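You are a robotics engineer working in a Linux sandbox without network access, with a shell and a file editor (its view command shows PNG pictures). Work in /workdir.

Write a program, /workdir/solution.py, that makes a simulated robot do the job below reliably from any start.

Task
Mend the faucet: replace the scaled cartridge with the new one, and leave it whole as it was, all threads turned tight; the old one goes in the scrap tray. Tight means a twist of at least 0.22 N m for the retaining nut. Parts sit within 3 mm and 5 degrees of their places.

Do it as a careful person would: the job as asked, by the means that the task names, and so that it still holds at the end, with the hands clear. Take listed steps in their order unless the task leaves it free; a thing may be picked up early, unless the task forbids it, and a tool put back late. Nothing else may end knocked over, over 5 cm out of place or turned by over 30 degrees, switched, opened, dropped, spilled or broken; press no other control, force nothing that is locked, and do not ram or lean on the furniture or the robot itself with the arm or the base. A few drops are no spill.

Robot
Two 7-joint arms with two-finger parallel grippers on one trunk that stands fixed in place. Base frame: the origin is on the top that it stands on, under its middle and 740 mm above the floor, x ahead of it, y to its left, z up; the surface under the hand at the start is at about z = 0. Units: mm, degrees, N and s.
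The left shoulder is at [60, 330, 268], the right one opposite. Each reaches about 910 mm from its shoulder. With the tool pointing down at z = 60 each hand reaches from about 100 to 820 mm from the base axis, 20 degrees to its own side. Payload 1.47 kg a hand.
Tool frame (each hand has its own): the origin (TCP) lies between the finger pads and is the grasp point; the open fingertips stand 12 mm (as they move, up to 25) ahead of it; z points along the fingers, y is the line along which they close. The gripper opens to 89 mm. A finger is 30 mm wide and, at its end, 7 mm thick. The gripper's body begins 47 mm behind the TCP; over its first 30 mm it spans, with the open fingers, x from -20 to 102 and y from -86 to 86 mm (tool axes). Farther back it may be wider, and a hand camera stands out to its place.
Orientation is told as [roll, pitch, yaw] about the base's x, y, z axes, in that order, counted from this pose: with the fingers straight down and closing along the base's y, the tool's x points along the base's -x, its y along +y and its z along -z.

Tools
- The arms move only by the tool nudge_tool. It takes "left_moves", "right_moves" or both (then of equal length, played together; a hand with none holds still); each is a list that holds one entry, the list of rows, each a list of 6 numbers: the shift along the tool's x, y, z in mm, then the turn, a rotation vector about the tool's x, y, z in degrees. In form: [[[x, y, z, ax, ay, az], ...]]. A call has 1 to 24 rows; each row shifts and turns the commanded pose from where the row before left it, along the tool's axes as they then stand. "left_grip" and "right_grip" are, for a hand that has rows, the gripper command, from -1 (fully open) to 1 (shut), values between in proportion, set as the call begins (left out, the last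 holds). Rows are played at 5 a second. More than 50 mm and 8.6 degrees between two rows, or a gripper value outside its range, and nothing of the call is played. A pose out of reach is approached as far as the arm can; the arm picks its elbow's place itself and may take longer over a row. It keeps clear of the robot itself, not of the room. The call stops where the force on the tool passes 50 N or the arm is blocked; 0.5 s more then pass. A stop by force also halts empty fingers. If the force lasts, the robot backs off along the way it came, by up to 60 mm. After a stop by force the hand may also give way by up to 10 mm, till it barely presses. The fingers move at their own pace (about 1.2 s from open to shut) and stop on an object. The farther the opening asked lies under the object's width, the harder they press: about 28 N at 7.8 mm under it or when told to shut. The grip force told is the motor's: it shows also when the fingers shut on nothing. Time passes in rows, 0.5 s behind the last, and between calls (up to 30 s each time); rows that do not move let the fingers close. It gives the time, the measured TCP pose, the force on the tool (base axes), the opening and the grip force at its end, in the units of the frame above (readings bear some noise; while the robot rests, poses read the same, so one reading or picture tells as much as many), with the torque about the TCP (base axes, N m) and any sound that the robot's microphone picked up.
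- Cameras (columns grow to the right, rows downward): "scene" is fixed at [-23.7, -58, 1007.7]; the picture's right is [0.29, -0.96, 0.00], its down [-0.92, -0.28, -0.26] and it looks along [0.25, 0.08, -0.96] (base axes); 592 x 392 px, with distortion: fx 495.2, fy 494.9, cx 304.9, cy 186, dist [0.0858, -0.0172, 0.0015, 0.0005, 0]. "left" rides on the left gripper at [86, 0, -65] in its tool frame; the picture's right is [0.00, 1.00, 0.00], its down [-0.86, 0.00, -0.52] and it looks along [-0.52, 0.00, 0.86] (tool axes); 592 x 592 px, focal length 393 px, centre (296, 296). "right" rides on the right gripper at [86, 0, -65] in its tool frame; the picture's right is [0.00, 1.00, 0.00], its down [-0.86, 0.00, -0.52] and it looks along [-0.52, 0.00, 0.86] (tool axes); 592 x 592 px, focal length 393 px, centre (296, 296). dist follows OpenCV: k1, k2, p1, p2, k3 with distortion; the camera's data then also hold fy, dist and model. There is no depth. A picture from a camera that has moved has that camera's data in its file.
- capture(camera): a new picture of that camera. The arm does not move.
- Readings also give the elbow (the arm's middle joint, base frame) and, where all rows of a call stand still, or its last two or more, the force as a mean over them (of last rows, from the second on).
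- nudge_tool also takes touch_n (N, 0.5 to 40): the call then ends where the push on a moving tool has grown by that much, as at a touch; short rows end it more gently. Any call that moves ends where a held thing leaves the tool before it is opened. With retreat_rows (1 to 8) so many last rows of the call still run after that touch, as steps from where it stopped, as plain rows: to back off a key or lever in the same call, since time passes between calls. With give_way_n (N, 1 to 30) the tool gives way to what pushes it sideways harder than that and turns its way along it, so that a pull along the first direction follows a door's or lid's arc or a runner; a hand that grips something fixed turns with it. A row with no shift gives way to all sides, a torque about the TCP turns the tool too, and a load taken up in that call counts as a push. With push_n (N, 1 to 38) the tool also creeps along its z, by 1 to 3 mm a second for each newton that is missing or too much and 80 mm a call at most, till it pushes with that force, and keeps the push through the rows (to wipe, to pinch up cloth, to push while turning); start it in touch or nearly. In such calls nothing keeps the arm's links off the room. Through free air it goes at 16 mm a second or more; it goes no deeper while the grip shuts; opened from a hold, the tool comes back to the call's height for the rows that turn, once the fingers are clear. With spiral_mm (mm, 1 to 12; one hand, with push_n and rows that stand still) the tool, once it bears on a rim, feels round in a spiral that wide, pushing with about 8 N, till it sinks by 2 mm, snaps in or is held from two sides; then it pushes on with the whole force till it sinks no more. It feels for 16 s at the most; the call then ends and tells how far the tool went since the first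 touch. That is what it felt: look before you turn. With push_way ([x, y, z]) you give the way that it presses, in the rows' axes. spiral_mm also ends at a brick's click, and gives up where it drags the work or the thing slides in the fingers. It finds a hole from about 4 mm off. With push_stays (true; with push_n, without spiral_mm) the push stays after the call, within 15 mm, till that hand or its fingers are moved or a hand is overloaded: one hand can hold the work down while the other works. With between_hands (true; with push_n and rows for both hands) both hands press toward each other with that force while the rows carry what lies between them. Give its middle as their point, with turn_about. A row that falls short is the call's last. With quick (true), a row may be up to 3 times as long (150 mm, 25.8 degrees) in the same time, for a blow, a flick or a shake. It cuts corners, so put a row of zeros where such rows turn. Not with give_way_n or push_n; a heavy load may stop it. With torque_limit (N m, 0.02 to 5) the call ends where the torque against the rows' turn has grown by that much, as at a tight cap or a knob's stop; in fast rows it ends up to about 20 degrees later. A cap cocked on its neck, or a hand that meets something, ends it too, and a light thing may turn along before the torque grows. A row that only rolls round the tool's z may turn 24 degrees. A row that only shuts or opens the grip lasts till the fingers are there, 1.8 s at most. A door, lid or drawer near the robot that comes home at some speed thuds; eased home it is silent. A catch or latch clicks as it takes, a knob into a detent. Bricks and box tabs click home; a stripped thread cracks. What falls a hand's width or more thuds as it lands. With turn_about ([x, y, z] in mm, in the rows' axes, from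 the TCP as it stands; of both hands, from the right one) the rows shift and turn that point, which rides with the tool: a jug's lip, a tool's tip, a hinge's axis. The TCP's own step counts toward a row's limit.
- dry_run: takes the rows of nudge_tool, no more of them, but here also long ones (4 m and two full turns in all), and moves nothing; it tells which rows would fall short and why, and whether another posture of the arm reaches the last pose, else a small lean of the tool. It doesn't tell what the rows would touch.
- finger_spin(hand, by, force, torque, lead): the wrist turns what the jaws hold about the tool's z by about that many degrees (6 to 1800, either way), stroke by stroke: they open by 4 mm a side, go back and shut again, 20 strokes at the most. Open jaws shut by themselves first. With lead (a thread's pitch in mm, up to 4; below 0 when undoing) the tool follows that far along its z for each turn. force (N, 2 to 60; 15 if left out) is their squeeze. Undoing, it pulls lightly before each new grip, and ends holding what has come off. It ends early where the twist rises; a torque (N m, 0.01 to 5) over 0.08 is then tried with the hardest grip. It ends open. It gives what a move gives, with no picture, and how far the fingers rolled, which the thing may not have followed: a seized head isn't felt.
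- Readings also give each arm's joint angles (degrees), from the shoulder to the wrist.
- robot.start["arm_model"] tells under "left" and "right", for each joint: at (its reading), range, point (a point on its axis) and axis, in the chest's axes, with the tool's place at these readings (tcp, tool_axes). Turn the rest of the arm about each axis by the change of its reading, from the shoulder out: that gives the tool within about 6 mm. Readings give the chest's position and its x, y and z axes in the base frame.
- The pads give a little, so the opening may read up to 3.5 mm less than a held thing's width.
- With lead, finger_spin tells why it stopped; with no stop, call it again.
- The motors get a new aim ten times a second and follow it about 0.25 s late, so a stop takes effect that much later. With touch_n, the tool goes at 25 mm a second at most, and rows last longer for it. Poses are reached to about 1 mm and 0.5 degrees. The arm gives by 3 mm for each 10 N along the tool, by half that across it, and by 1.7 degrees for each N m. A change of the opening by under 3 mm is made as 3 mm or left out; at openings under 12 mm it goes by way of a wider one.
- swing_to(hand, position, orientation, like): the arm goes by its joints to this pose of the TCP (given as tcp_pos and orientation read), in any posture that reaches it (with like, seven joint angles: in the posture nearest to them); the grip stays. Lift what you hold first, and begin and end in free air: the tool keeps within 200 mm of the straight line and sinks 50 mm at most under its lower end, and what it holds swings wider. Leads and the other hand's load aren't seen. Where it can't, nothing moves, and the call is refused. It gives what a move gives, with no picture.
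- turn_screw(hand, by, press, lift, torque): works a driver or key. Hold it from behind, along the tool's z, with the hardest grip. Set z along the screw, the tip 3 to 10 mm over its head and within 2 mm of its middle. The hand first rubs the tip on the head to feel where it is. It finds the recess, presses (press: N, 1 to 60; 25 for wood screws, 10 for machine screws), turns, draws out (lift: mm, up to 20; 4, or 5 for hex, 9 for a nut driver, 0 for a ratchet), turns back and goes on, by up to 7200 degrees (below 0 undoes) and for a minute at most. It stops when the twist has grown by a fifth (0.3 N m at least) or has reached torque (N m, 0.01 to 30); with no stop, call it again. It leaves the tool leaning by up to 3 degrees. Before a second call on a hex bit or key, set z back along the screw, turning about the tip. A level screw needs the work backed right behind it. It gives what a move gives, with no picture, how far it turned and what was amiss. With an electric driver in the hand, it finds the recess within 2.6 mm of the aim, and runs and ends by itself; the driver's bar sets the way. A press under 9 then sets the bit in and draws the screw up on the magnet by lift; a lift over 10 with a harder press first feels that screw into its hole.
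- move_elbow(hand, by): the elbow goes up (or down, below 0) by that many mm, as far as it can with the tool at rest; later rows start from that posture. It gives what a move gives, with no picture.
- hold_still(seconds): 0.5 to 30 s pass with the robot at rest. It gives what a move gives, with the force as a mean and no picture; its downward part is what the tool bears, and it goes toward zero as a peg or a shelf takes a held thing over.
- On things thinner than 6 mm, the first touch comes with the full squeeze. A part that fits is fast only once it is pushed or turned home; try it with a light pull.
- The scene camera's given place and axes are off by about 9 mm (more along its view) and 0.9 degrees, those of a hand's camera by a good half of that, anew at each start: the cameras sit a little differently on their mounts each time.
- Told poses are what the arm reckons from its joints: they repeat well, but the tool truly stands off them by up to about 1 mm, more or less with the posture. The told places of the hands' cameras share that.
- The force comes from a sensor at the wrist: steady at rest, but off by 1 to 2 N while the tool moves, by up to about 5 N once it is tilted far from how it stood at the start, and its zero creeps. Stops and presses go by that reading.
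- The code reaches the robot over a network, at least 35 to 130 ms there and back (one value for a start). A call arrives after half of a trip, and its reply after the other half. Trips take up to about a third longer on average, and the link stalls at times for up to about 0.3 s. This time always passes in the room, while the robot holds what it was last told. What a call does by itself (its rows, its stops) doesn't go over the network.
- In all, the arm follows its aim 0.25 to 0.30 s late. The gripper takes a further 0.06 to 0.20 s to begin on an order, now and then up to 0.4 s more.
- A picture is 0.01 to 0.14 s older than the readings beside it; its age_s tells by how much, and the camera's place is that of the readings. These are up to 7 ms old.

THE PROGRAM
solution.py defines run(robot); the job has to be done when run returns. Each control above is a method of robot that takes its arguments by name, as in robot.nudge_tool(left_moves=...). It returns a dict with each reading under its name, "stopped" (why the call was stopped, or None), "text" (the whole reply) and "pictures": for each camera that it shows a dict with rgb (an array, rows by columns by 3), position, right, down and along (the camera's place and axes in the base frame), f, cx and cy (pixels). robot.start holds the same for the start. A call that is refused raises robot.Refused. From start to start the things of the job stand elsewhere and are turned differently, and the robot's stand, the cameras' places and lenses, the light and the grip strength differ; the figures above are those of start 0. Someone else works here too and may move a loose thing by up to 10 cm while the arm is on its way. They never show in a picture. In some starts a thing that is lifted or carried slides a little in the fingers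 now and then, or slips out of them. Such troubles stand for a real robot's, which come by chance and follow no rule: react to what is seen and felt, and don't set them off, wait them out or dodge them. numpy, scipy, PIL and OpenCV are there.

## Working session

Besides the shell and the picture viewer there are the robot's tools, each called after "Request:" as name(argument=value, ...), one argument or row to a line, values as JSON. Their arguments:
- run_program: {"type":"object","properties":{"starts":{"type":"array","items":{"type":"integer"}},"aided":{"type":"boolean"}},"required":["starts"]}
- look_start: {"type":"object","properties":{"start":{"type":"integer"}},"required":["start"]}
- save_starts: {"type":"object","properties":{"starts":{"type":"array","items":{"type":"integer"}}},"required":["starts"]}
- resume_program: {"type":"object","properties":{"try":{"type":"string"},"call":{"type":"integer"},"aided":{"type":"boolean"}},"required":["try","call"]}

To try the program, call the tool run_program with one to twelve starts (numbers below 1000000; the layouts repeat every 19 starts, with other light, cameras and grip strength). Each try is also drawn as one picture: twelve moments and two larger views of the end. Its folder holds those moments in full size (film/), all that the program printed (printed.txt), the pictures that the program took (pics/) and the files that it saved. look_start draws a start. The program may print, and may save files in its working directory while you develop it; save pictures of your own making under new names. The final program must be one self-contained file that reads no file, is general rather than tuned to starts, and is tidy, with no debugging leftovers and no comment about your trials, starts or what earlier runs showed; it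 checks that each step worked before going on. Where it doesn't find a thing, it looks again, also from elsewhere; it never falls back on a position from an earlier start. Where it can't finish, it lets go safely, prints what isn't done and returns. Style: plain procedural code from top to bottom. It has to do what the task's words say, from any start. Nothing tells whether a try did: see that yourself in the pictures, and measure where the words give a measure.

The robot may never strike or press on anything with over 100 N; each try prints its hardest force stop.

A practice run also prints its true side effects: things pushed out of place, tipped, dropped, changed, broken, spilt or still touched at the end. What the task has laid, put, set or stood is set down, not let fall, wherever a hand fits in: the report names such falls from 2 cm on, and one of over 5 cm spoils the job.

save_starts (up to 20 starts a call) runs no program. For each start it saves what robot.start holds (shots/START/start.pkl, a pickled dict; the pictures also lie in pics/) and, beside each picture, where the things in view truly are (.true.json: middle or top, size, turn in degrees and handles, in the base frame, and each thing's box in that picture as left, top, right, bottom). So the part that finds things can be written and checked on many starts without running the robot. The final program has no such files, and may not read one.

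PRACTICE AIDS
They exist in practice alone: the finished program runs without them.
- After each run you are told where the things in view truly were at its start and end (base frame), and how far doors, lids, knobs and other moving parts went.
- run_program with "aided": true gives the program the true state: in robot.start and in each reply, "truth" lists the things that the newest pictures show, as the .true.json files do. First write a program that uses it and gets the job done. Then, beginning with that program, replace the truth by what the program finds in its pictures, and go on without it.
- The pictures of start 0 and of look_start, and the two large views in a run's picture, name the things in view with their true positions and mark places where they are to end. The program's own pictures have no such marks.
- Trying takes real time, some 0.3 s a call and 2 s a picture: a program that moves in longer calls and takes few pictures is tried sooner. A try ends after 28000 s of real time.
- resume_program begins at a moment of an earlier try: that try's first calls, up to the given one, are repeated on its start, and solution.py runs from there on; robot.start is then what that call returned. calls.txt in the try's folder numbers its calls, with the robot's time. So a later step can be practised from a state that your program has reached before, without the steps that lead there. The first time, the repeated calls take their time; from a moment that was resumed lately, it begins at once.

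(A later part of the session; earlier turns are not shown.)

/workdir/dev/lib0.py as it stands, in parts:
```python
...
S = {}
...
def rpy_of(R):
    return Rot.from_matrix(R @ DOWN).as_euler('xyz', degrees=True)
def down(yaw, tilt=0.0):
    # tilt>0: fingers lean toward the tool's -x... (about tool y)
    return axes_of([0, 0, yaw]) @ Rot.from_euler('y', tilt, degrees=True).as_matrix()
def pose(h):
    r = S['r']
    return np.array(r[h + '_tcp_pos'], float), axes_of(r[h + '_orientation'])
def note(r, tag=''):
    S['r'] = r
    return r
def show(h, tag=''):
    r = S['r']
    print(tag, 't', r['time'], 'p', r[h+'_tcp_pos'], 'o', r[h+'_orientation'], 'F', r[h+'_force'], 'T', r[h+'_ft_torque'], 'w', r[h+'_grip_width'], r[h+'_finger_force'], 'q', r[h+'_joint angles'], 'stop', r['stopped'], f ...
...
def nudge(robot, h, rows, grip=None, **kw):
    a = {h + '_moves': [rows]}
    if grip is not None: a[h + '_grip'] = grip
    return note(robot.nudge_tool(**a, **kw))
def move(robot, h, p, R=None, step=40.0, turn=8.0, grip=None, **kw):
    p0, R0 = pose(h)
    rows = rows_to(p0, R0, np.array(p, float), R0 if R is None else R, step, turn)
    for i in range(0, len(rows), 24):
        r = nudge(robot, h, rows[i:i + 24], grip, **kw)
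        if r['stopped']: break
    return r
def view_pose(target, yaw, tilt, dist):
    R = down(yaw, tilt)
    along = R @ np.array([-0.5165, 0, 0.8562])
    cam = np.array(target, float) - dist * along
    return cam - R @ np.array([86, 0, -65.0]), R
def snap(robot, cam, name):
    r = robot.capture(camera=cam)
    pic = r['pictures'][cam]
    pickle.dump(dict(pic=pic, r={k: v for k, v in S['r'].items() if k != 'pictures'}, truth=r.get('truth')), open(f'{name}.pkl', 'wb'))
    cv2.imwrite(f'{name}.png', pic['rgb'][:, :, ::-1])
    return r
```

View /workdir/runs/002_start0/film.png

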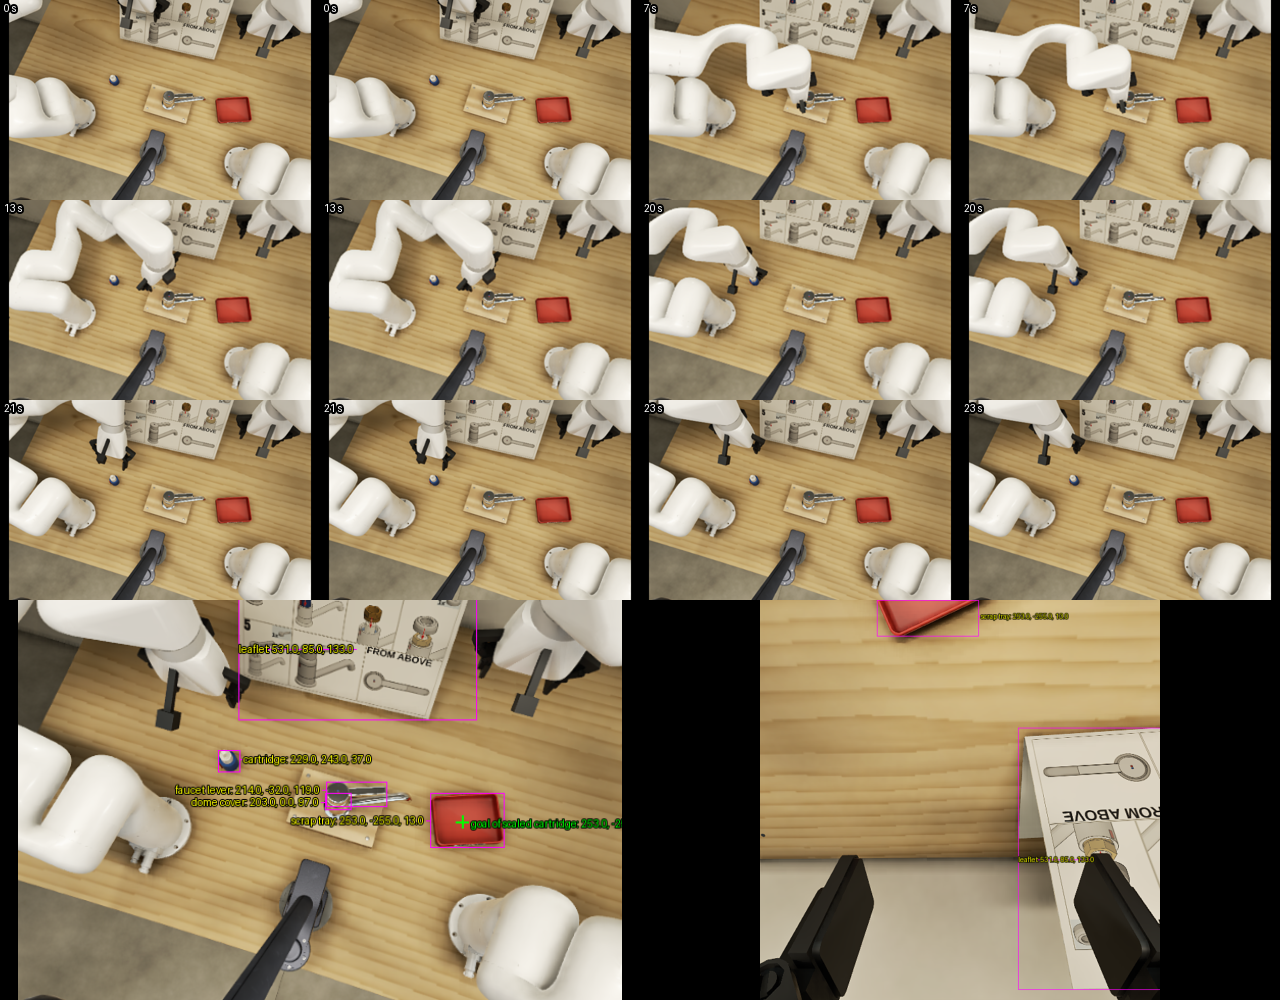

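```bash
cd /workdir; cat > dev/mont.py <<'E'
import sys, cv2, numpy as np
# usage: mont.py out cols size files...
out, cols, size = sys.argv[1], int(sys.argv[2]), int(sys.argv[3])
ims=[]
for f in sys.argv[4:]:
    i=cv2.imread(f)
    s=size/max(i.shape[:2]); i=cv2.resize(i,None,fx=s,fy=s,interpolation=cv2.INTER_AREA if s<1 else cv2.INTER_CUBIC)
    c=np.zeros((size,size,3),np.uint8); c[:i.shape[0],:i.shape[1]]=i[:size,:size]
    cv2.putText(c,'/'.join(f.split('/')[-2:])[-30:],(5,16),0,.5,(0,0,255),1); ims.append(c)
while len(ims)%cols: ims.append(np.zeros_like(ims[0]))
cv2.imwrite(out,np.vstack([np.hstack(ims[i:i+cols]) for i in range(0,len(ims),cols)]))
E
r=runs/002_start0; python3 dev/mont.py dev/m.png 3 592 $r/a{0,1,2,3,4,5}.png;  python3 dev/mont.py dev/m1.png 3 592 $r/a{6,7,9,10,11}.png
```

```text
(no output)
```

View /workdir/dev/m.png

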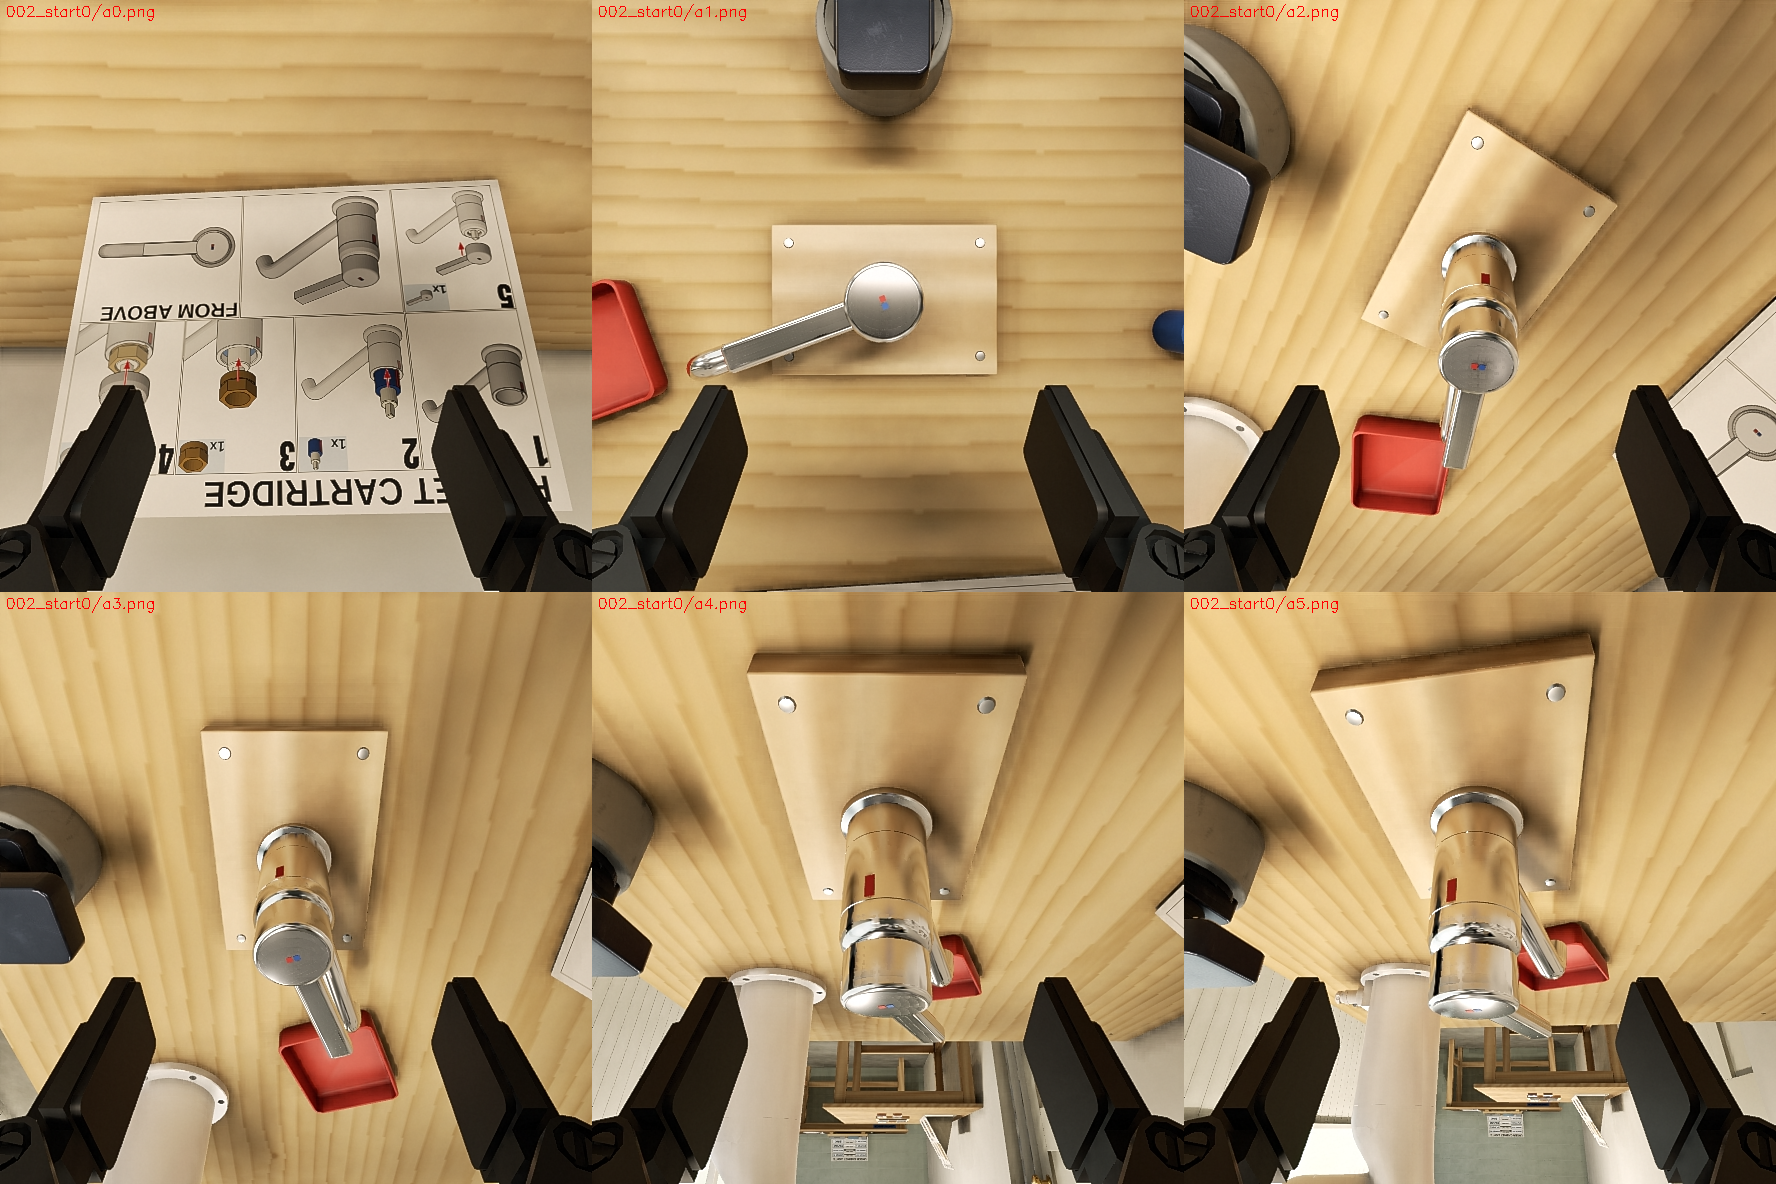

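View /workdir/dev/m1.png

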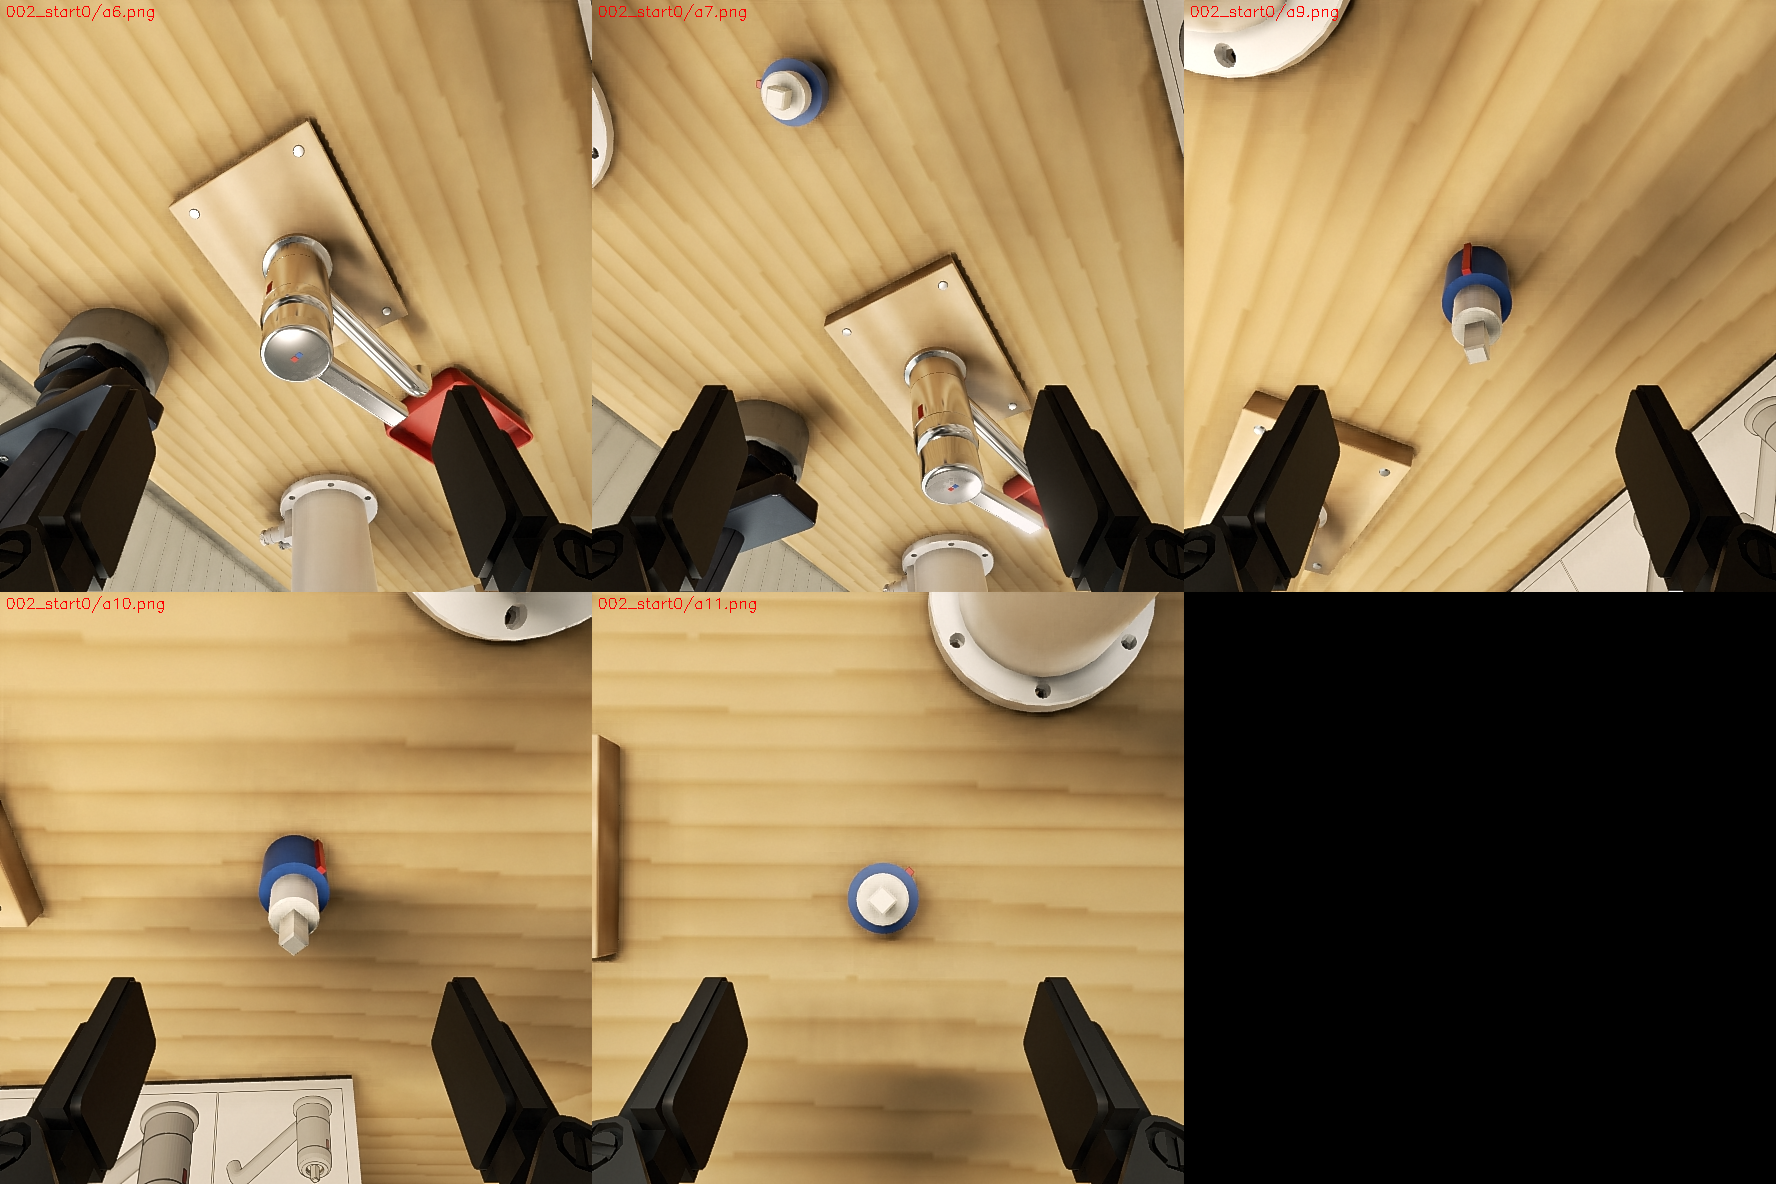

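```bash
cd /workdir; cat >> dev/lib0.py <<'E'
def gcmd(w):
    return float(np.clip(1 - 2 * w / 88.8, -1, 1))
Z=[0.0]*6
def grip(robot,h,w):
    return nudge(robot,h,[Z],gcmd(w))
def turn_to(robot,h,yaw,p=None):
    p0,R0=pose(h); y0=rpy_of(R0)[2]
    return move(robot,h,p0 if p is None else p,down(yaw))
def truth(r):
    for o in r.get('truth') or []: print('   ',o)
E
cat > dev/e2.py <<'E'
def run(robot):
    note(robot.start)
    h='left'
    F=np.array([203,0,0.])
    move(robot,h,[300,60,320],down(55)); show(h)
    move(robot,h,F+[0,0,220],down(110)); show(h)
    snap(robot,h,'a0')
    move(robot,h,F+[0,0,134],down(110),step=20,grip=gcmd(70)); show(h)
    nudge(robot,h,[Z]*3); show(h)
    snap(robot,h,'a1')
    grip(robot,h,0); show(h,'shut')
    r=nudge(robot,h,[Z]*3); show(h); print(r['text'])
    snap(robot,h,'a2')
    for i in range(12):
        r=nudge(robot,h,[[0,0,-2,0,0,0],Z,Z]); show(h,'up')
        if r.get('sound'): print(r['sound'])
    r=nudge(robot,h,[[0,0,-20,0,0,0],Z,Z]); show(h,'up'); print(r['text'])
    truth(snap(robot,h,'a3'))
    move(robot,h,[330,120,180],down(110)); show(h)
    move(robot,h,[330,120,40],down(110)); show(h)
    r=nudge(robot,h,[[0,0,2,0,0,0]]*12,touch_n=3); show(h,'touch'); print(r['text'])
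    r=nudge(robot,h,[Z]*3); show(h)
    grip(robot,h,60); show(h)
    truth(snap(robot,h,'a4'))
    move(robot,h,[330,120,200],down(110),grip=-1); show(h)
    for k,(T,yaw,tilt,d) in enumerate([(F+[0,0,100],110,0,200),(F+[0,0,100],110,31,170),(F+[0,0,90],60,-30,170)]):
        p,R=view_pose(T,yaw,tilt,d)
        move(robot,h,p,R); show(h)
        truth(snap(robot,h,f'b{k}'))
    move(robot,h,F+[0,0,200],down(110)); show(h)
E
cat dev/lib0.py dev/e2.py > solution.py
python3 - <<'E'
import sys; sys.path.insert(0,'/workdir/dev')
from lib0 import *
F=np.array([203,0,0.])
for T,*v in [(F+[0,0,100],110,0,200),(F+[0,0,100],110,31,170),(F+[0,0,90],60,-30,170)]:
    p,R=view_pose(T,*v); print(v,p.round(),R[:,2].round(2),(R@np.array([-0.5165, 0, 0.8562])).round(2))
E
```

```text
[110, 0, 200] [209. -16. 206.] [ 0.  0. -1.] [-0.18  0.49 -0.86]
[110, 31, 170] [189.  38. 170.] [ 0.18 -0.48 -0.86] [-0.  0. -1.]
[60, -30, 170] [182. -36. 159.] [ 0.25  0.43 -0.87] [ 0.44  0.76 -0.48]
```

Request:
run_program(
  starts=[0],
  aided=true,
)

```text
start 0: the program ran to its end; ended at 43 s after 37 calls; force stops 0; side effects: none; picture: runs/003_start0/film.png
truly, at the start (base frame, mm): cartridge middle [229.0, 243.0, 37.0], turned -45.0 degrees; dome cover middle [203.0, 0.0, 97.0], turned -70.0 degrees; faucet lever middle [214.0, -32.0, 119.0], turned -70.0 degrees; faucet scrap top [253.0, -255.0, 4.0], turned -70.0 degrees; leaflet middle [531.0, 85.0, 133.0], turned -87.0 degrees; scrap tray middle [253.0, -255.0, 13.0], turned -70.0 degrees
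truly, at the end (base frame, mm): cartridge middle [229.0, 243.0, 37.0], turned -45.0 degrees; retaining nut middle [203.0, 0.0, 91.0], turned -70.0 degrees; dome cover middle [203.0, 0.0, 97.0], turned -70.0 degrees; faucet lever middle [342.0, 91.0, 12.0], turned -70.0 degrees; scaled cartridge middle [203.0, 1.0, 83.0], turned -70.0 degrees; faucet scrap top [253.0, -255.0, 4.0], turned -70.0 degrees; scrap tray middle [253.0, -255.0, 13.0], turned -70.0 degrees; leaflet middle [531.0, 85.0, 133.0], turned -87.0 degrees
24.3] stop None
    {'name': 'cartridge', 'centre': [229.0, 243.0, 37.0], 'size': [38.0, 35.0, 74.0], 'yaw': -45.0, 'tilt': 0, 'foot_top_z': [0.0, 74.0]}
    {'name': 'retaining nut', 'centre': [203.0, 0.0, 91.0], 'size': [34.0, 37.0, 22.0], 'yaw': -70.0, 'tilt': 0, 'foot_top_z': [80.0, 102.0]}
    {'name': 'dome cover', 'centre': [203.0, 0.0, 97.0], 'size': [45.0, 45.0, 18.0], 'yaw': -70.0, 'tilt': 0, 'foot_top_z': [88.0, 106.0]}
    {'name': 'faucet lever', 'centre': [342.0, 91.0, 12.0], 'size': [109.0, 42.0, 24.0], 'yaw': -70.0, 'tilt': 0, 'foot_top_z': [0.0, 24.0]}
    {'name': 'scaled cartridge', 'centre': [203.0, 1.0, 83.0], 'size': [38.0, 35.0, 74.0], 'yaw': -70.0, 'tilt': 0, 'foot_top_z': [46.0, 120.0]}
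    {'name': 'faucet scrap', 'top': [253.0, -255.0, 4.0], 'size': [124.0, 94.0], 'yaw': -70.0}
    {'name': 'scrap tray', 'centre': [253.0, -255.0, 13.0], 'size': [130.0, 100.0, 25.0], 'yaw': -70.0, 'tilt': 0, 'foot_top_z': [0.0, 25.0]}
    {'name': 'leaflet', 'centre': [531.0, 85.0, 133.0], 'size': [420.0, 193.0, 265.0], 'yaw': -87.0, 'tilt': 0, 'foot_top_z': [0.0, 265.0]}
 t 41.0 p [182.6, -36.7, 158.1] o [0.4, -30.1, 60.2] F [0.2, 0.2, -0.2] T [-0.01, 0.02, 0.0] w 88.4 0.0 q [47.1, 9.6, 36.4, 119.3, -22.6, 79.7, -26.0] stop None
    {'name': 'cartridge', 'centre': [229.0, 243.0, 37.0], 'size': [38.0, 35.0, 74.0], 'yaw': -45.0, 'tilt': 0, 'foot_top_z': [0.0, 74.0]}
    {'name': 'retaining nut', 'centre': [203.0, 0.0, 91.0], 'size': [34.0, 37.0, 22.0], 'yaw': -70.0, 'tilt': 0, 'foot_top_z': [80.0, 102.0]}
    {'name': 'dome cover', 'centre': [203.0, 0.0, 97.0], 'size': [45.0, 45.0, 18.0], 'yaw': -70.0, 'tilt': 0, 'foot_top_z': [88.0, 106.0]}
    {'name': 'faucet lever', 'centre': [342.0, 91.0, 12.0], 'size': [109.0, 42.0, 24.0], 'yaw': -70.0, 'tilt': 0, 'foot_top_z': [0.0, 24.0]}
    {'name': 'scaled cartridge', 'centre': [203.0, 1.0, 83.0], 'size': [38.0, 35.0, 74.0], 'yaw': -70.0, 'tilt': 0, 'foot_top_z': [46.0, 120.0]}
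    {'name': 'faucet scrap', 'top': [253.0, -255.0, 4.0], 'size': [124.0, 94.0], 'yaw': -70.0}
    {'name': 'scrap tray', 'centre': [253.0, -255.0, 13.0], 'size': [130.0, 100.0, 25.0], 'yaw': -70.0, 'tilt': 0, 'foot_top_z': [0.0, 25.0]}
    {'name': 'leaflet', 'centre': [531.0, 85.0, 133.0], 'size': [420.0, 193.0, 265.0], 'yaw': -87.0, 'tilt': 0, 'foot_top_z': [0.0, 265.0]}
 t 43.3 p [203.3, 0.0, 200.0] o [-0.1, 0.2, 109.5] F [-0.2, 0.0, 0.1] T [0.0, -0.03, 0.0] w 88.4 0.1 q [39.3, -21.8, 25.4, 141.3, 10.7, 58.8, -12.9] stop None
```

```bash
cd /workdir; r=$(ls -d runs/* | tail -1); cat $r/printed.txt | grep -v "^right_\|^chest\|leaflet\|scrap" | cut -c1-230; tail -1 $r/calls.txt; python3 dev/mont.py dev/m.png 4 480 $r/a?.png $r/b?.png
```

```text
 t 2.2 p [299.9, 60.4, 320.0] o [0.2, -0.2, 54.9] F [0.0, 0.0, 0.1] T [0.01, 0.01, 0.0] w 88.8 0.2 q [47.5, -22.8, 0.7, 124.2, 0.2, 78.9, -76.9] stop None
 t 4.2 p [203.5, -0.0, 219.8] o [-0.2, 0.0, 110.2] F [0.2, 0.1, 0.0] T [-0.02, 0.03, 0.0] w 88.8 0.1 q [43.7, -22.2, 20.9, 138.8, 8.6, 62.3, -10.6] stop None
 t 5.8 p [202.6, -1.1, 134.3] o [0.0, 0.2, 110.1] F [0.0, -0.1, 0.3] T [0.01, 0.0, 0.0] w 70.0 0.0 q [43.2, -14.2, 23.5, 147.3, 7.8, 45.8, -9.2] stop None
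 t 7.0 p [202.6, -1.0, 134.2] o [0.0, 0.3, 110.1] F [0.0, 0.0, 0.2] T [0.0, 0.0, 0.0] w 70.0 0.0 q [43.3, -14.2, 23.5, 147.4, 7.8, 45.6, -9.3] stop None
shut t 9.0 p [203.0, -0.8, 134.3] o [0.4, 0.3, 110.2] F [3.1, 0.9, 0.1] T [0.03, -0.01, -0.01] w 41.6 26.6 q [43.3, -14.2, 23.2, 147.4, 8.3, 45.8, -9.8] stop None
 t 10.2 p [203.0, -0.8, 134.3] o [0.4, 0.3, 110.2] F [3.0, 0.9, 0.1] T [0.01, -0.01, -0.02] w 41.6 26.5 q [43.3, -14.2, 23.2, 147.4, 8.3, 45.7, -9.8] stop None
time: 10.2
left_tcp_pos: [203.0, -0.8, 134.3]
left_orientation: [0.4, 0.3, 110.2]
left_force: [3.0, 0.9, 0.1]
left_mean force: [3.08, 0.88, 0.11]
left_ft_torque: [0.01, -0.01, -0.02]
left_grip_width: 41.6
left_finger_force: 26.5
left_joint angles: [43.3, -14.2, 23.2, 147.4, 8.3, 45.7, -9.8]
left_elbow: [28.1, 332.0, 563.9]
left joints allow a turn about the tool's z of: [170.0, -220.0]
up t 11.5 p [203.0, -0.8, 134.3] o [0.4, 0.3, 110.2] F [1.8, -2.1, -4.6] T [-0.03, -0.05, 0.02] w 41.6 26.8 q [43.3, -14.2, 23.2, 147.4, 8.3, 45.7, -9.8] stop None
up t 12.7 p [202.8, -1.1, 138.0] o [0.4, 0.2, 110.1] F [0.0, -0.2, -1.0] T [0.04, 0.01, 0.0] w 41.6 27.1 q [43.3, -14.6, 23.1, 147.1, 8.4, 46.5, -9.9] stop None
up t 13.9 p [202.7, -1.2, 140.6] o [0.4, 0.2, 110.1] F [-0.1, 0.0, -1.1] T [0.02, -0.01, 0.0] w 41.6 27.0 q [43.4, -14.9, 23.0, 146.9, 8.5, 47.0, -9.9] stop None
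up t 15.1 p [202.6, -1.3, 142.3] o [0.4, 0.2, 110.1] F [0.1, -0.1, -1.1] T [0.03, 0.01, 0.0] w 41.6 27.1 q [43.4, -15.1, 23.0, 146.7, 8.5, 47.3, -10.0] stop None
up t 16.2 p [202.7, -1.5, 144.3] o [0.4, 0.2, 110.1] F [-0.2, -0.1, -1.4] T [0.03, -0.01, -0.01] w 41.6 26.6 q [43.4, -15.4, 22.9, 146.6, 8.6, 47.8, -10.0] stop None
up t 17.4 p [202.9, -1.5, 146.0] o [0.4, 0.2, 110.1] F [0.0, 0.0, -1.1] T [0.02, 0.01, -0.01] w 41.6 27.5 q [43.4, -15.6, 22.9, 146.4, 8.6, 48.1, -10.1] stop None
up t 18.6 p [202.6, -1.0, 148.4] o [0.4, 0.2, 110.1] F [0.0, -0.1, -1.2] T [0.02, 0.0, -0.01] w 41.6 27.2 q [43.5, -15.9, 22.8, 146.3, 8.7, 48.6, -10.1] stop None
up t 19.8 p [202.6, -1.0, 150.0] o [0.4, 0.2, 110.1] F [0.1, -0.1, -1.2] T [0.03, 0.02, 0.0] w 41.6 26.9 q [43.5, -16.1, 22.8, 146.1, 8.8, 48.9, -10.2] stop None
up t 21.0 p [202.5, -1.0, 152.2] o [0.4, 0.2, 110.2] F [0.1, 0.0, -1.2] T [0.01, 0.02, 0.0] w 41.6 26.8 q [43.5, -16.4, 22.7, 146.0, 8.8, 49.4, -10.2] stop None
up t 22.2 p [202.4, -1.1, 153.7] o [0.4, 0.2, 110.2] F [0.0, 0.0, -1.1] T [0.01, 0.01, -0.01] w 41.6 27.2 q [43.5, -16.6, 22.7, 145.8, 8.8, 49.7, -10.3] stop None
up t 23.4 p [202.7, -1.2, 156.5] o [0.4, 0.2, 110.2] F [0.1, 0.0, -1.1] T [0.01, 0.02, 0.0] w 41.6 27.4 q [43.5, -16.8, 22.6, 145.6, 8.9, 50.2, -10.3] stop None
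up t 24.6 p [202.6, -1.4, 158.1] o [0.4, 0.2, 110.1] F [0.2, 0.2, -1.1] T [-0.02, 0.04, 0.0] w 41.6 26.9 q [43.5, -17.0, 22.5, 145.4, 8.9, 50.5, -10.3] stop None
up t 25.8 p [202.7, -1.1, 178.1] o [0.4, 0.2, 110.1] F [0.0, -0.1, -1.2] T [0.03, 0.01, 0.0] w 41.6 27.1 q [43.6, -19.1, 22.0, 143.5, 9.2, 54.4, -10.8] stop None
time: 25.8
left_tcp_pos: [202.7, -1.1, 178.1]
left_orientation: [0.4, 0.2, 110.1]
left_force: [0.0, -0.1, -1.2]
left_mean force: [-0.13, 0.24, -0.85]
left_ft_torque: [0.03, 0.01, 0.0]
left_grip_width: 41.6
left_finger_force: 27.1
left_joint angles: [43.6, -19.1, 22.0, 143.5, 9.2, 54.4, -10.8]
left_elbow: [10.0, 349.9, 560.9]
left joints allow a turn about the tool's z of: [170.0, -230.0]
    {'name': 'cartridge', 'centre': [229.0, 243.0, 37.0], 'size': [38.0, 35.0, 74.0], 'yaw': -45.0, 'tilt': 0, 'foot_top_z': [0.0, 74.0]}
    {'name': 'dome cover', 'centre': [203.0, 0.0, 97.0], 'size': [45.0, 45.0, 18.0], 'yaw': -70.0, 'tilt': 0, 'foot_top_z': [88.0, 106.0]}
    {'name': 'faucet lever', 'centre': [214.0, -31.0, 162.0], 'size': [109.0, 42.0, 24.0], 'yaw': -70.0, 'tilt': 0, 'foot_top_z': [150.0, 175.0]}
 t 27.4 p [330.3, 119.7, 180.4] o [0.0, 0.3, 109.9] F [0.1, 0.0, -1.2] T [0.01, 0.01, 0.0] w 41.6 27.2 q [32.8, -21.8, 4.8, 146.7, 2.4, 54.8, -34.3] stop None
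 t 28.8 p [330.1, 120.9, 40.8] o [-0.3, 0.0, 109.9] F [0.1, 0.0, -1.0] T [0.01, 0.02, -0.01] w 41.6 27.3 q [31.6, -1.3, 6.2, 155.5, -0.1, 25.6, -32.1] stop None
touch t 30.9 p [330.7, 120.5, 27.8] o [-0.2, 0.1, 109.9] F [0.6, 0.0, 0.2] T [0.0, 0.02, 0.01] w 41.6 26.9 q [31.5, 1.5, 6.2, 155.5, -0.9, 22.8, -31.6] stop stopped in row 8 (left hand): the force on the tool changed by as much as
time: 30.9
left_tcp_pos: [330.7, 120.5, 27.8]
left_orientation: [-0.2, 0.1, 109.9]
left_force: [0.6, 0.0, 0.2]
left_ft_torque: [0.0, 0.02, 0.01]
left_grip_width: 41.6
left_finger_force: 26.9
left_joint angles: [31.5, 1.5, 6.2, 155.5, -0.9, 22.8, -31.6]
left_elbow: [108.0, 294.1, 559.9]
left joints allow a turn about the tool's z of: [140.0, -200.0]
stopped in row 8 (left hand): the force on the tool changed by as much as was asked; the commanded pose now lies on the row's line, as far along as the tool got
 t 32.1 p [330.5, 120.6, 27.8] o [-0.2, 0.0, 109.9] F [0.6, -0.2, 0.3] T [0.0, 0.03, 0.01] w 41.6 26.7 q [31.5, 1.5, 6.2, 155.5, -0.8, 22.8, -31.7] stop None
 t 33.3 p [330.5, 120.7, 27.8] o [-0.2, -0.2, 109.9] F [0.0, 0.0, 0.2] T [0.0, 0.0, 0.0] w 60.4 0.1 q [31.5, 1.6, 6.2, 155.4, -1.1, 23.1, -31.4] stop None
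    {'name': 'cartridge', 'centre': [229.0, 243.0, 37.0], 'size': [38.0, 35.0, 74.0], 'yaw': -45.0, 'tilt': 0, 'foot_top_z': [0.0, 74.0]}
    {'name': 'dome cover', 'centre': [203.0, 0.0, 97.0], 'size': [45.0, 45.0, 18.0], 'yaw': -70.0, 'tilt': 0, 'foot_top_z': [88.0, 106.0]}
    {'name': 'faucet lever', 'centre': [342.0, 91.0, 12.0], 'size': [109.0, 42.0, 24.0], 'yaw': -70.0, 'tilt': 0, 'foot_top_z': [0.0, 24.0]}
 t 35.2 p [330.1, 120.2, 199.5] o [0.2, 0.0, 109.9] F [0.6, 0.2, -0.2] T [-0.03, 0.07, 0.0] w 88.4 0.2 q [31.8, -23.2, 5.6, 144.3, 2.7, 58.9, -34.6] stop None
 t 36.8 p [208.6, -17.0, 205.9] o [-0.1, -0.2, 110.0] F [0.1, 0.2, 0.1] T [-0.03, 0.03, 0.0] w 88.4 0.1 q [41.4, -17.6, 23.9, 137.1, 8.0, 59.5, -9.9] stop None
    {'name': 'cartridge', 'centre': [229.0, 243.0, 37.0], 'size': [38.0, 35.0, 74.0], 'yaw': -45.0, 'tilt': 0, 'foot_top_z': [0.0, 74.0]}
    {'name': 'retaining nut', 'centre': [203.0, 0.0, 91.0], 'size': [34.0, 37.0, 22.0], 'yaw': -70.0, 'tilt': 0, 'foot_top_z': [80.0, 102.0]}
    {'name': 'dome cover', 'centre': [203.0, 0.0, 97.0], 'size': [45.0, 45.0, 18.0], 'yaw': -70.0, 'tilt': 0, 'foot_top_z': [88.0, 106.0]}
    {'name': 'faucet lever', 'centre': [342.0, 91.0, 12.0], 'size': [109.0, 42.0, 24.0], 'yaw': -70.0, 'tilt': 0, 'foot_top_z': [0.0, 24.0]}
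    {'name': 'scaled cartridge', 'centre': [203.0, 1.0, 83.0], 'size': [38.0, 35.0, 74.0], 'yaw': -70.0, 'tilt': 0, 'foot_top_z': [46.0, 120.0]}
 t 38.2 p [189.8, 37.7, 170.7] o [-0.3, 31.3, 109.8] F [0.0, -0.3, 0.3] T [0.08, 0.02, 0.01] w 88.4 0.0 q [57.7, -49.3, 15.0, 177.3, 29.9, 21.8, -24.3] stop None
    {'name': 'cartridge', 'centre': [229.0, 243.0, 37.0], 'size': [38.0, 35.0, 74.0], 'yaw': -45.0, 'tilt': 0, 'foot_top_z': [0.0, 74.0]}
    {'name': 'retaining nut', 'centre': [203.0, 0.0, 91.0], 'size': [34.0, 37.0, 22.0], 'yaw': -70.0, 'tilt': 0, 'foot_top_z': [80.0, 102.0]}
    {'name': 'dome cover', 'centre': [203.0, 0.0, 97.0], 'size': [45.0, 45.0, 18.0], 'yaw': -70.0, 'tilt': 0, 'foot_top_z': [88.0, 106.0]}
    {'name': 'faucet lever', 'centre': [342.0, 91.0, 12.0], 'size': [109.0, 42.0, 24.0], 'yaw': -70.0, 'tilt': 0, 'foot_top_z': [0.0, 24.0]}
    {'name': 'scaled cartridge', 'centre': [203.0, 1.0, 83.0], 'size': [38.0, 35.0, 74.0], 'yaw': -70.0, 'tilt': 0, 'foot_top_z': [46.0, 120.0]}
 t 41.0 p [182.6, -36.7, 158.1] o [0.4, -30.1, 60.2] F [0.2, 0.2, -0.2] T [-0.01, 0.02, 0.0] w 88.4 0.0 q [47.1, 9.6, 36.4, 119.3, -22.6, 79.7, -26.0] stop None
    {'name': 'cartridge', 'centre': [229.0, 243.0, 37.0], 'size': [38.0, 35.0, 74.0], 'yaw': -45.0, 'tilt': 0, 'foot_top_z': [0.0, 74.0]}
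    {'name': 'retaining nut', 'centre': [203.0, 0.0, 91.0], 'size': [34.0, 37.0, 22.0], 'yaw': -70.0, 'tilt': 0, 'foot_top_z': [80.0, 102.0]}
    {'name': 'dome cover', 'centre': [203.0, 0.0, 97.0], 'size': [45.0, 45.0, 18.0], 'yaw': -70.0, 'tilt': 0, 'foot_top_z': [88.0, 106.0]}
    {'name': 'faucet lever', 'centre': [342.0, 91.0, 12.0], 'size': [109.0, 42.0, 24.0], 'yaw': -70.0, 'tilt': 0, 'foot_top_z': [0.0, 24.0]}
    {'name': 'scaled cartridge', 'centre': [203.0, 1.0, 83.0], 'size': [38.0, 35.0, 74.0], 'yaw': -70.0, 'tilt': 0, 'foot_top_z': [46.0, 120.0]}
 t 43.3 p [203.3, 0.0, 200.0] o [-0.1, 0.2, 109.5] F [-0.2, 0.0, 0.1] T [0.0, -0.03, 0.0] w 88.4 0.1 q [39.3, -21.8, 25.4, 141.3, 10.7, 58.8, -12.9] stop None
37 43.3 s nudge_tool
```

View /workdir/dev/m.png

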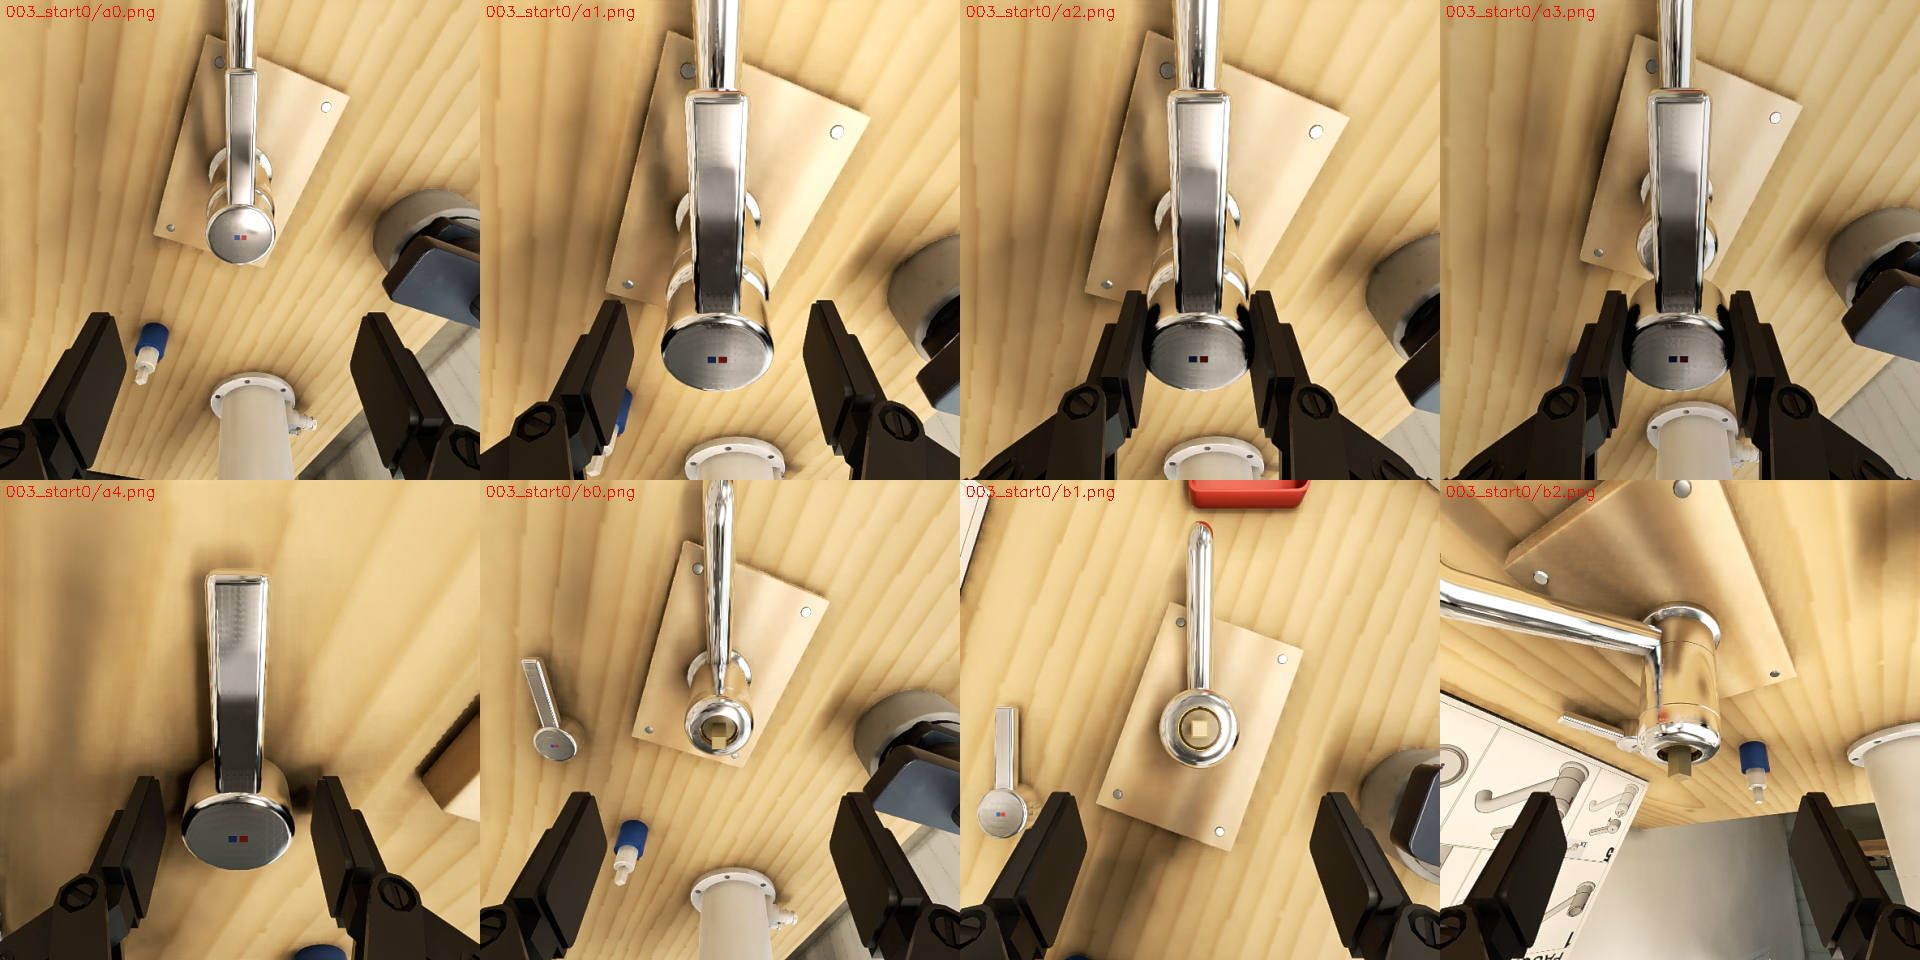

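```bash
cd /workdir; cat >> dev/lib0.py <<'E'
def truth(r):
    for o in r.get('truth') or []:
        if not any(k in o['name'] for k in ('leaflet','scrap')): print('   ',o['name'],o['centre'],o['yaw'],o['tilt'],o['foot_top_z'])
def extra(r):
    skip=('time','left_','right_','chest','left joints','right joints')
    for l in r['text'].split('\n'):
        if not l.startswith(skip): print('   >>',l)
def show(h, tag=''):
    r = S['r']
    print(tag, 't', r['time'], 'p', r[h+'_tcp_pos'], 'o', r[h+'_orientation'], 'F', r.get(h+'_mean force',r[h+'_force']), 'T', r[h+'_ft_torque'], 'w', r[h+'_grip_width'], r[h+'_finger_force'], 'q7', r[h+'_joint angles'][6], flush=True)
    extra(r)
E
cat > dev/e3.py <<'E'
def run(robot):
    note(robot.start)
    h='left'
    F=np.array([203,0,0.])
    move(robot,h,F+[0,0,200],down(20)); show(h)
    move(robot,h,F+[0,0,114],down(20),step=20,grip=gcmd(65)); show(h)
    grip(robot,h,0); show(h,'shut')
    r=nudge(robot,h,[Z]*3); show(h)
    truth(snap(robot,h,'a0'))
    for i in range(6):
        r=nudge(robot,h,[[0,0,0,0,0,-2],Z,Z]); show(h,'turn')
    for i in range(6):
        r=nudge(robot,h,[[0,0,0,0,0,-15]]*2+[Z,Z]); show(h,'turn')
    truth(snap(robot,h,'a1'))
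    r=note(robot.finger_spin(hand=h,by=-180,lead=-1.5)); show(h,'spin')
    truth(snap(robot,h,'a2'))
    r=note(robot.finger_spin(hand=h,by=-1800,lead=-1.5)); show(h,'spin')
    truth(snap(robot,h,'a3'))
E
cat dev/lib0.py dev/e3.py > solution.py
```

```text
(no output)
```

Request:
resume_program(
  try="003_start0",
  call=37,
  aided=true,
)

```text
start 0: the program ran to its end; ended at 105 s after 22 calls; force stops 0; side effects: faucet dome is still touched; picture: runs/004_start0/film.png
truly, at the start (base frame, mm): cartridge middle [229.0, 243.0, 37.0], turned -45.0 degrees; dome cover middle [203.0, 0.0, 97.0], turned -70.0 degrees; faucet lever middle [214.0, -32.0, 119.0], turned -70.0 degrees; faucet scrap top [253.0, -255.0, 4.0], turned -70.0 degrees; leaflet middle [531.0, 85.0, 133.0], turned -87.0 degrees; scrap tray middle [253.0, -255.0, 13.0], turned -70.0 degrees
truly, at the end (base frame, mm): cartridge middle [229.0, 243.0, 37.0], turned -45.0 degrees; retaining nut middle [203.0, 0.0, 91.0], turned -70.0 degrees; dome cover middle [203.0, -1.0, 104.0], turned -130.0 degrees; faucet lever middle [342.0, 91.0, 12.0], turned -70.0 degrees; scaled cartridge middle [203.0, 1.0, 83.0], turned -70.0 degrees; faucet scrap top [253.0, -255.0, 4.0], turned -70.0 degrees; scrap tray middle [253.0, -255.0, 13.0], turned -70.0 degrees; leaflet middle [531.0, 85.0, 133.0], turned -87.0 degrees
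92.3
turn t 54.7 p [203.0, 0.4, 114.1] o [0.2, 0.1, 26.5] F [-0.03, 0.04, 0.2] T [0.0, 0.01, 0.0] w 45.2 27.0 q7 -90.1
turn t 55.9 p [203.0, 0.4, 114.1] o [0.2, 0.1, 28.4] F [0.11, -0.07, 0.17] T [0.01, 0.01, 0.0] w 45.2 27.4 q7 -88.2
turn t 57.1 p [203.1, 0.5, 114.1] o [0.2, 0.1, 30.4] F [0.1, 0.0, 0.17] T [0.0, 0.01, 0.0] w 45.2 26.8 q7 -86.3
turn t 58.2 p [203.0, 0.5, 114.0] o [0.2, 0.1, 32.1] F [-0.05, -0.03, 0.25] T [0.03, 0.01, 0.0] w 45.2 26.8 q7 -84.7
turn t 59.6 p [203.5, 0.7, 114.1] o [0.2, -0.1, 62.2] F [-0.07, 0.09, 0.21] T [-0.01, -0.01, 0.0] w 45.2 27.3 q7 -55.2
turn t 61.0 p [203.2, -0.1, 113.9] o [0.1, -0.2, 92.4] F [0.26, -0.01, -0.02] T [0.01, 0.03, 0.0] w 45.2 27.3 q7 -25.7
turn t 62.4 p [203.5, 0.1, 114.0] o [-0.2, -0.2, 122.4] F [-0.12, 0.21, 0.38] T [-0.03, -0.01, 0.0] w 45.2 27.4 q7 3.7
turn t 63.8 p [203.6, 0.1, 114.1] o [-0.1, -0.2, 152.3] F [-0.06, 0.06, 0.09] T [0.0, 0.0, 0.0] w 45.2 27.9 q7 32.4
turn t 65.2 p [203.4, -0.0, 114.1] o [-0.3, 0.1, -177.7] F [0.02, 0.08, 0.21] T [0.0, 0.02, 0.0] w 45.2 27.8 q7 61.8
turn t 66.6 p [203.5, -0.1, 114.1] o [-0.3, 0.1, -147.9] F [0.11, 0.09, 0.05] T [-0.02, -0.01, 0.01] w 45.2 26.9 q7 90.3
    cartridge [229.0, 243.0, 37.0] -45.0 0 [0.0, 74.0]
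    retaining nut [203.0, 0.0, 91.0] -70.0 0 [80.0, 102.0]
    dome cover [204.0, 0.0, 97.0] 122.0 0 [88.0, 106.0]
    faucet lever [342.0, 91.0, 12.0] -70.0 0 [0.0, 24.0]
    scaled cartridge [203.0, 1.0, 83.0] -70.0 0 [46.0, 120.0]
spin t 85.1 p [204.6, -0.2, 120.6] o [-0.5, 0.0, -147.6] F [-0.1, -0.1, -0.2] T [0.01, -0.01, -0.01] w 45.2 27.5 q7 86.5
   >> fingers rolled: -180.0
   >> strokes: 3
   >> stopped: it has come off its thread and is still held
    cartridge [229.0, 243.0, 37.0] -45.0 0 [0.0, 74.0]
    retaining nut [203.0, 0.0, 91.0] -70.0 0 [80.0, 102.0]
    dome cover [203.0, -1.0, 104.0] -57.0 0 [95.0, 113.0]
    faucet lever [342.0, 91.0, 12.0] -70.0 0 [0.0, 24.0]
    scaled cartridge [203.0, 1.0, 83.0] -70.0 0 [46.0, 120.0]
spin t 105.4 p [202.4, -0.4, 126.5] o [-0.1, 0.8, -47.5] F [0.1, -0.1, -0.4] T [0.01, 0.02, -0.01] w 46.5 26.7 q7 172.2
   >> fingers rolled: -280.0
   >> strokes: 3
   >> stopped: it has come off its thread and is still held
    cartridge [229.0, 243.0, 37.0] -45.0 0 [0.0, 74.0]
    retaining nut [203.0, 0.0, 91.0] -70.0 0 [80.0, 102.0]
    dome cover [203.0, -1.0, 104.0] -130.0 1 [94.0, 113.0]
    faucet lever [342.0, 91.0, 12.0] -70.0 0 [0.0, 24.0]
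    scaled cartridge [203.0, 1.0, 83.0] -70.0 0 [46.0, 120.0]
```

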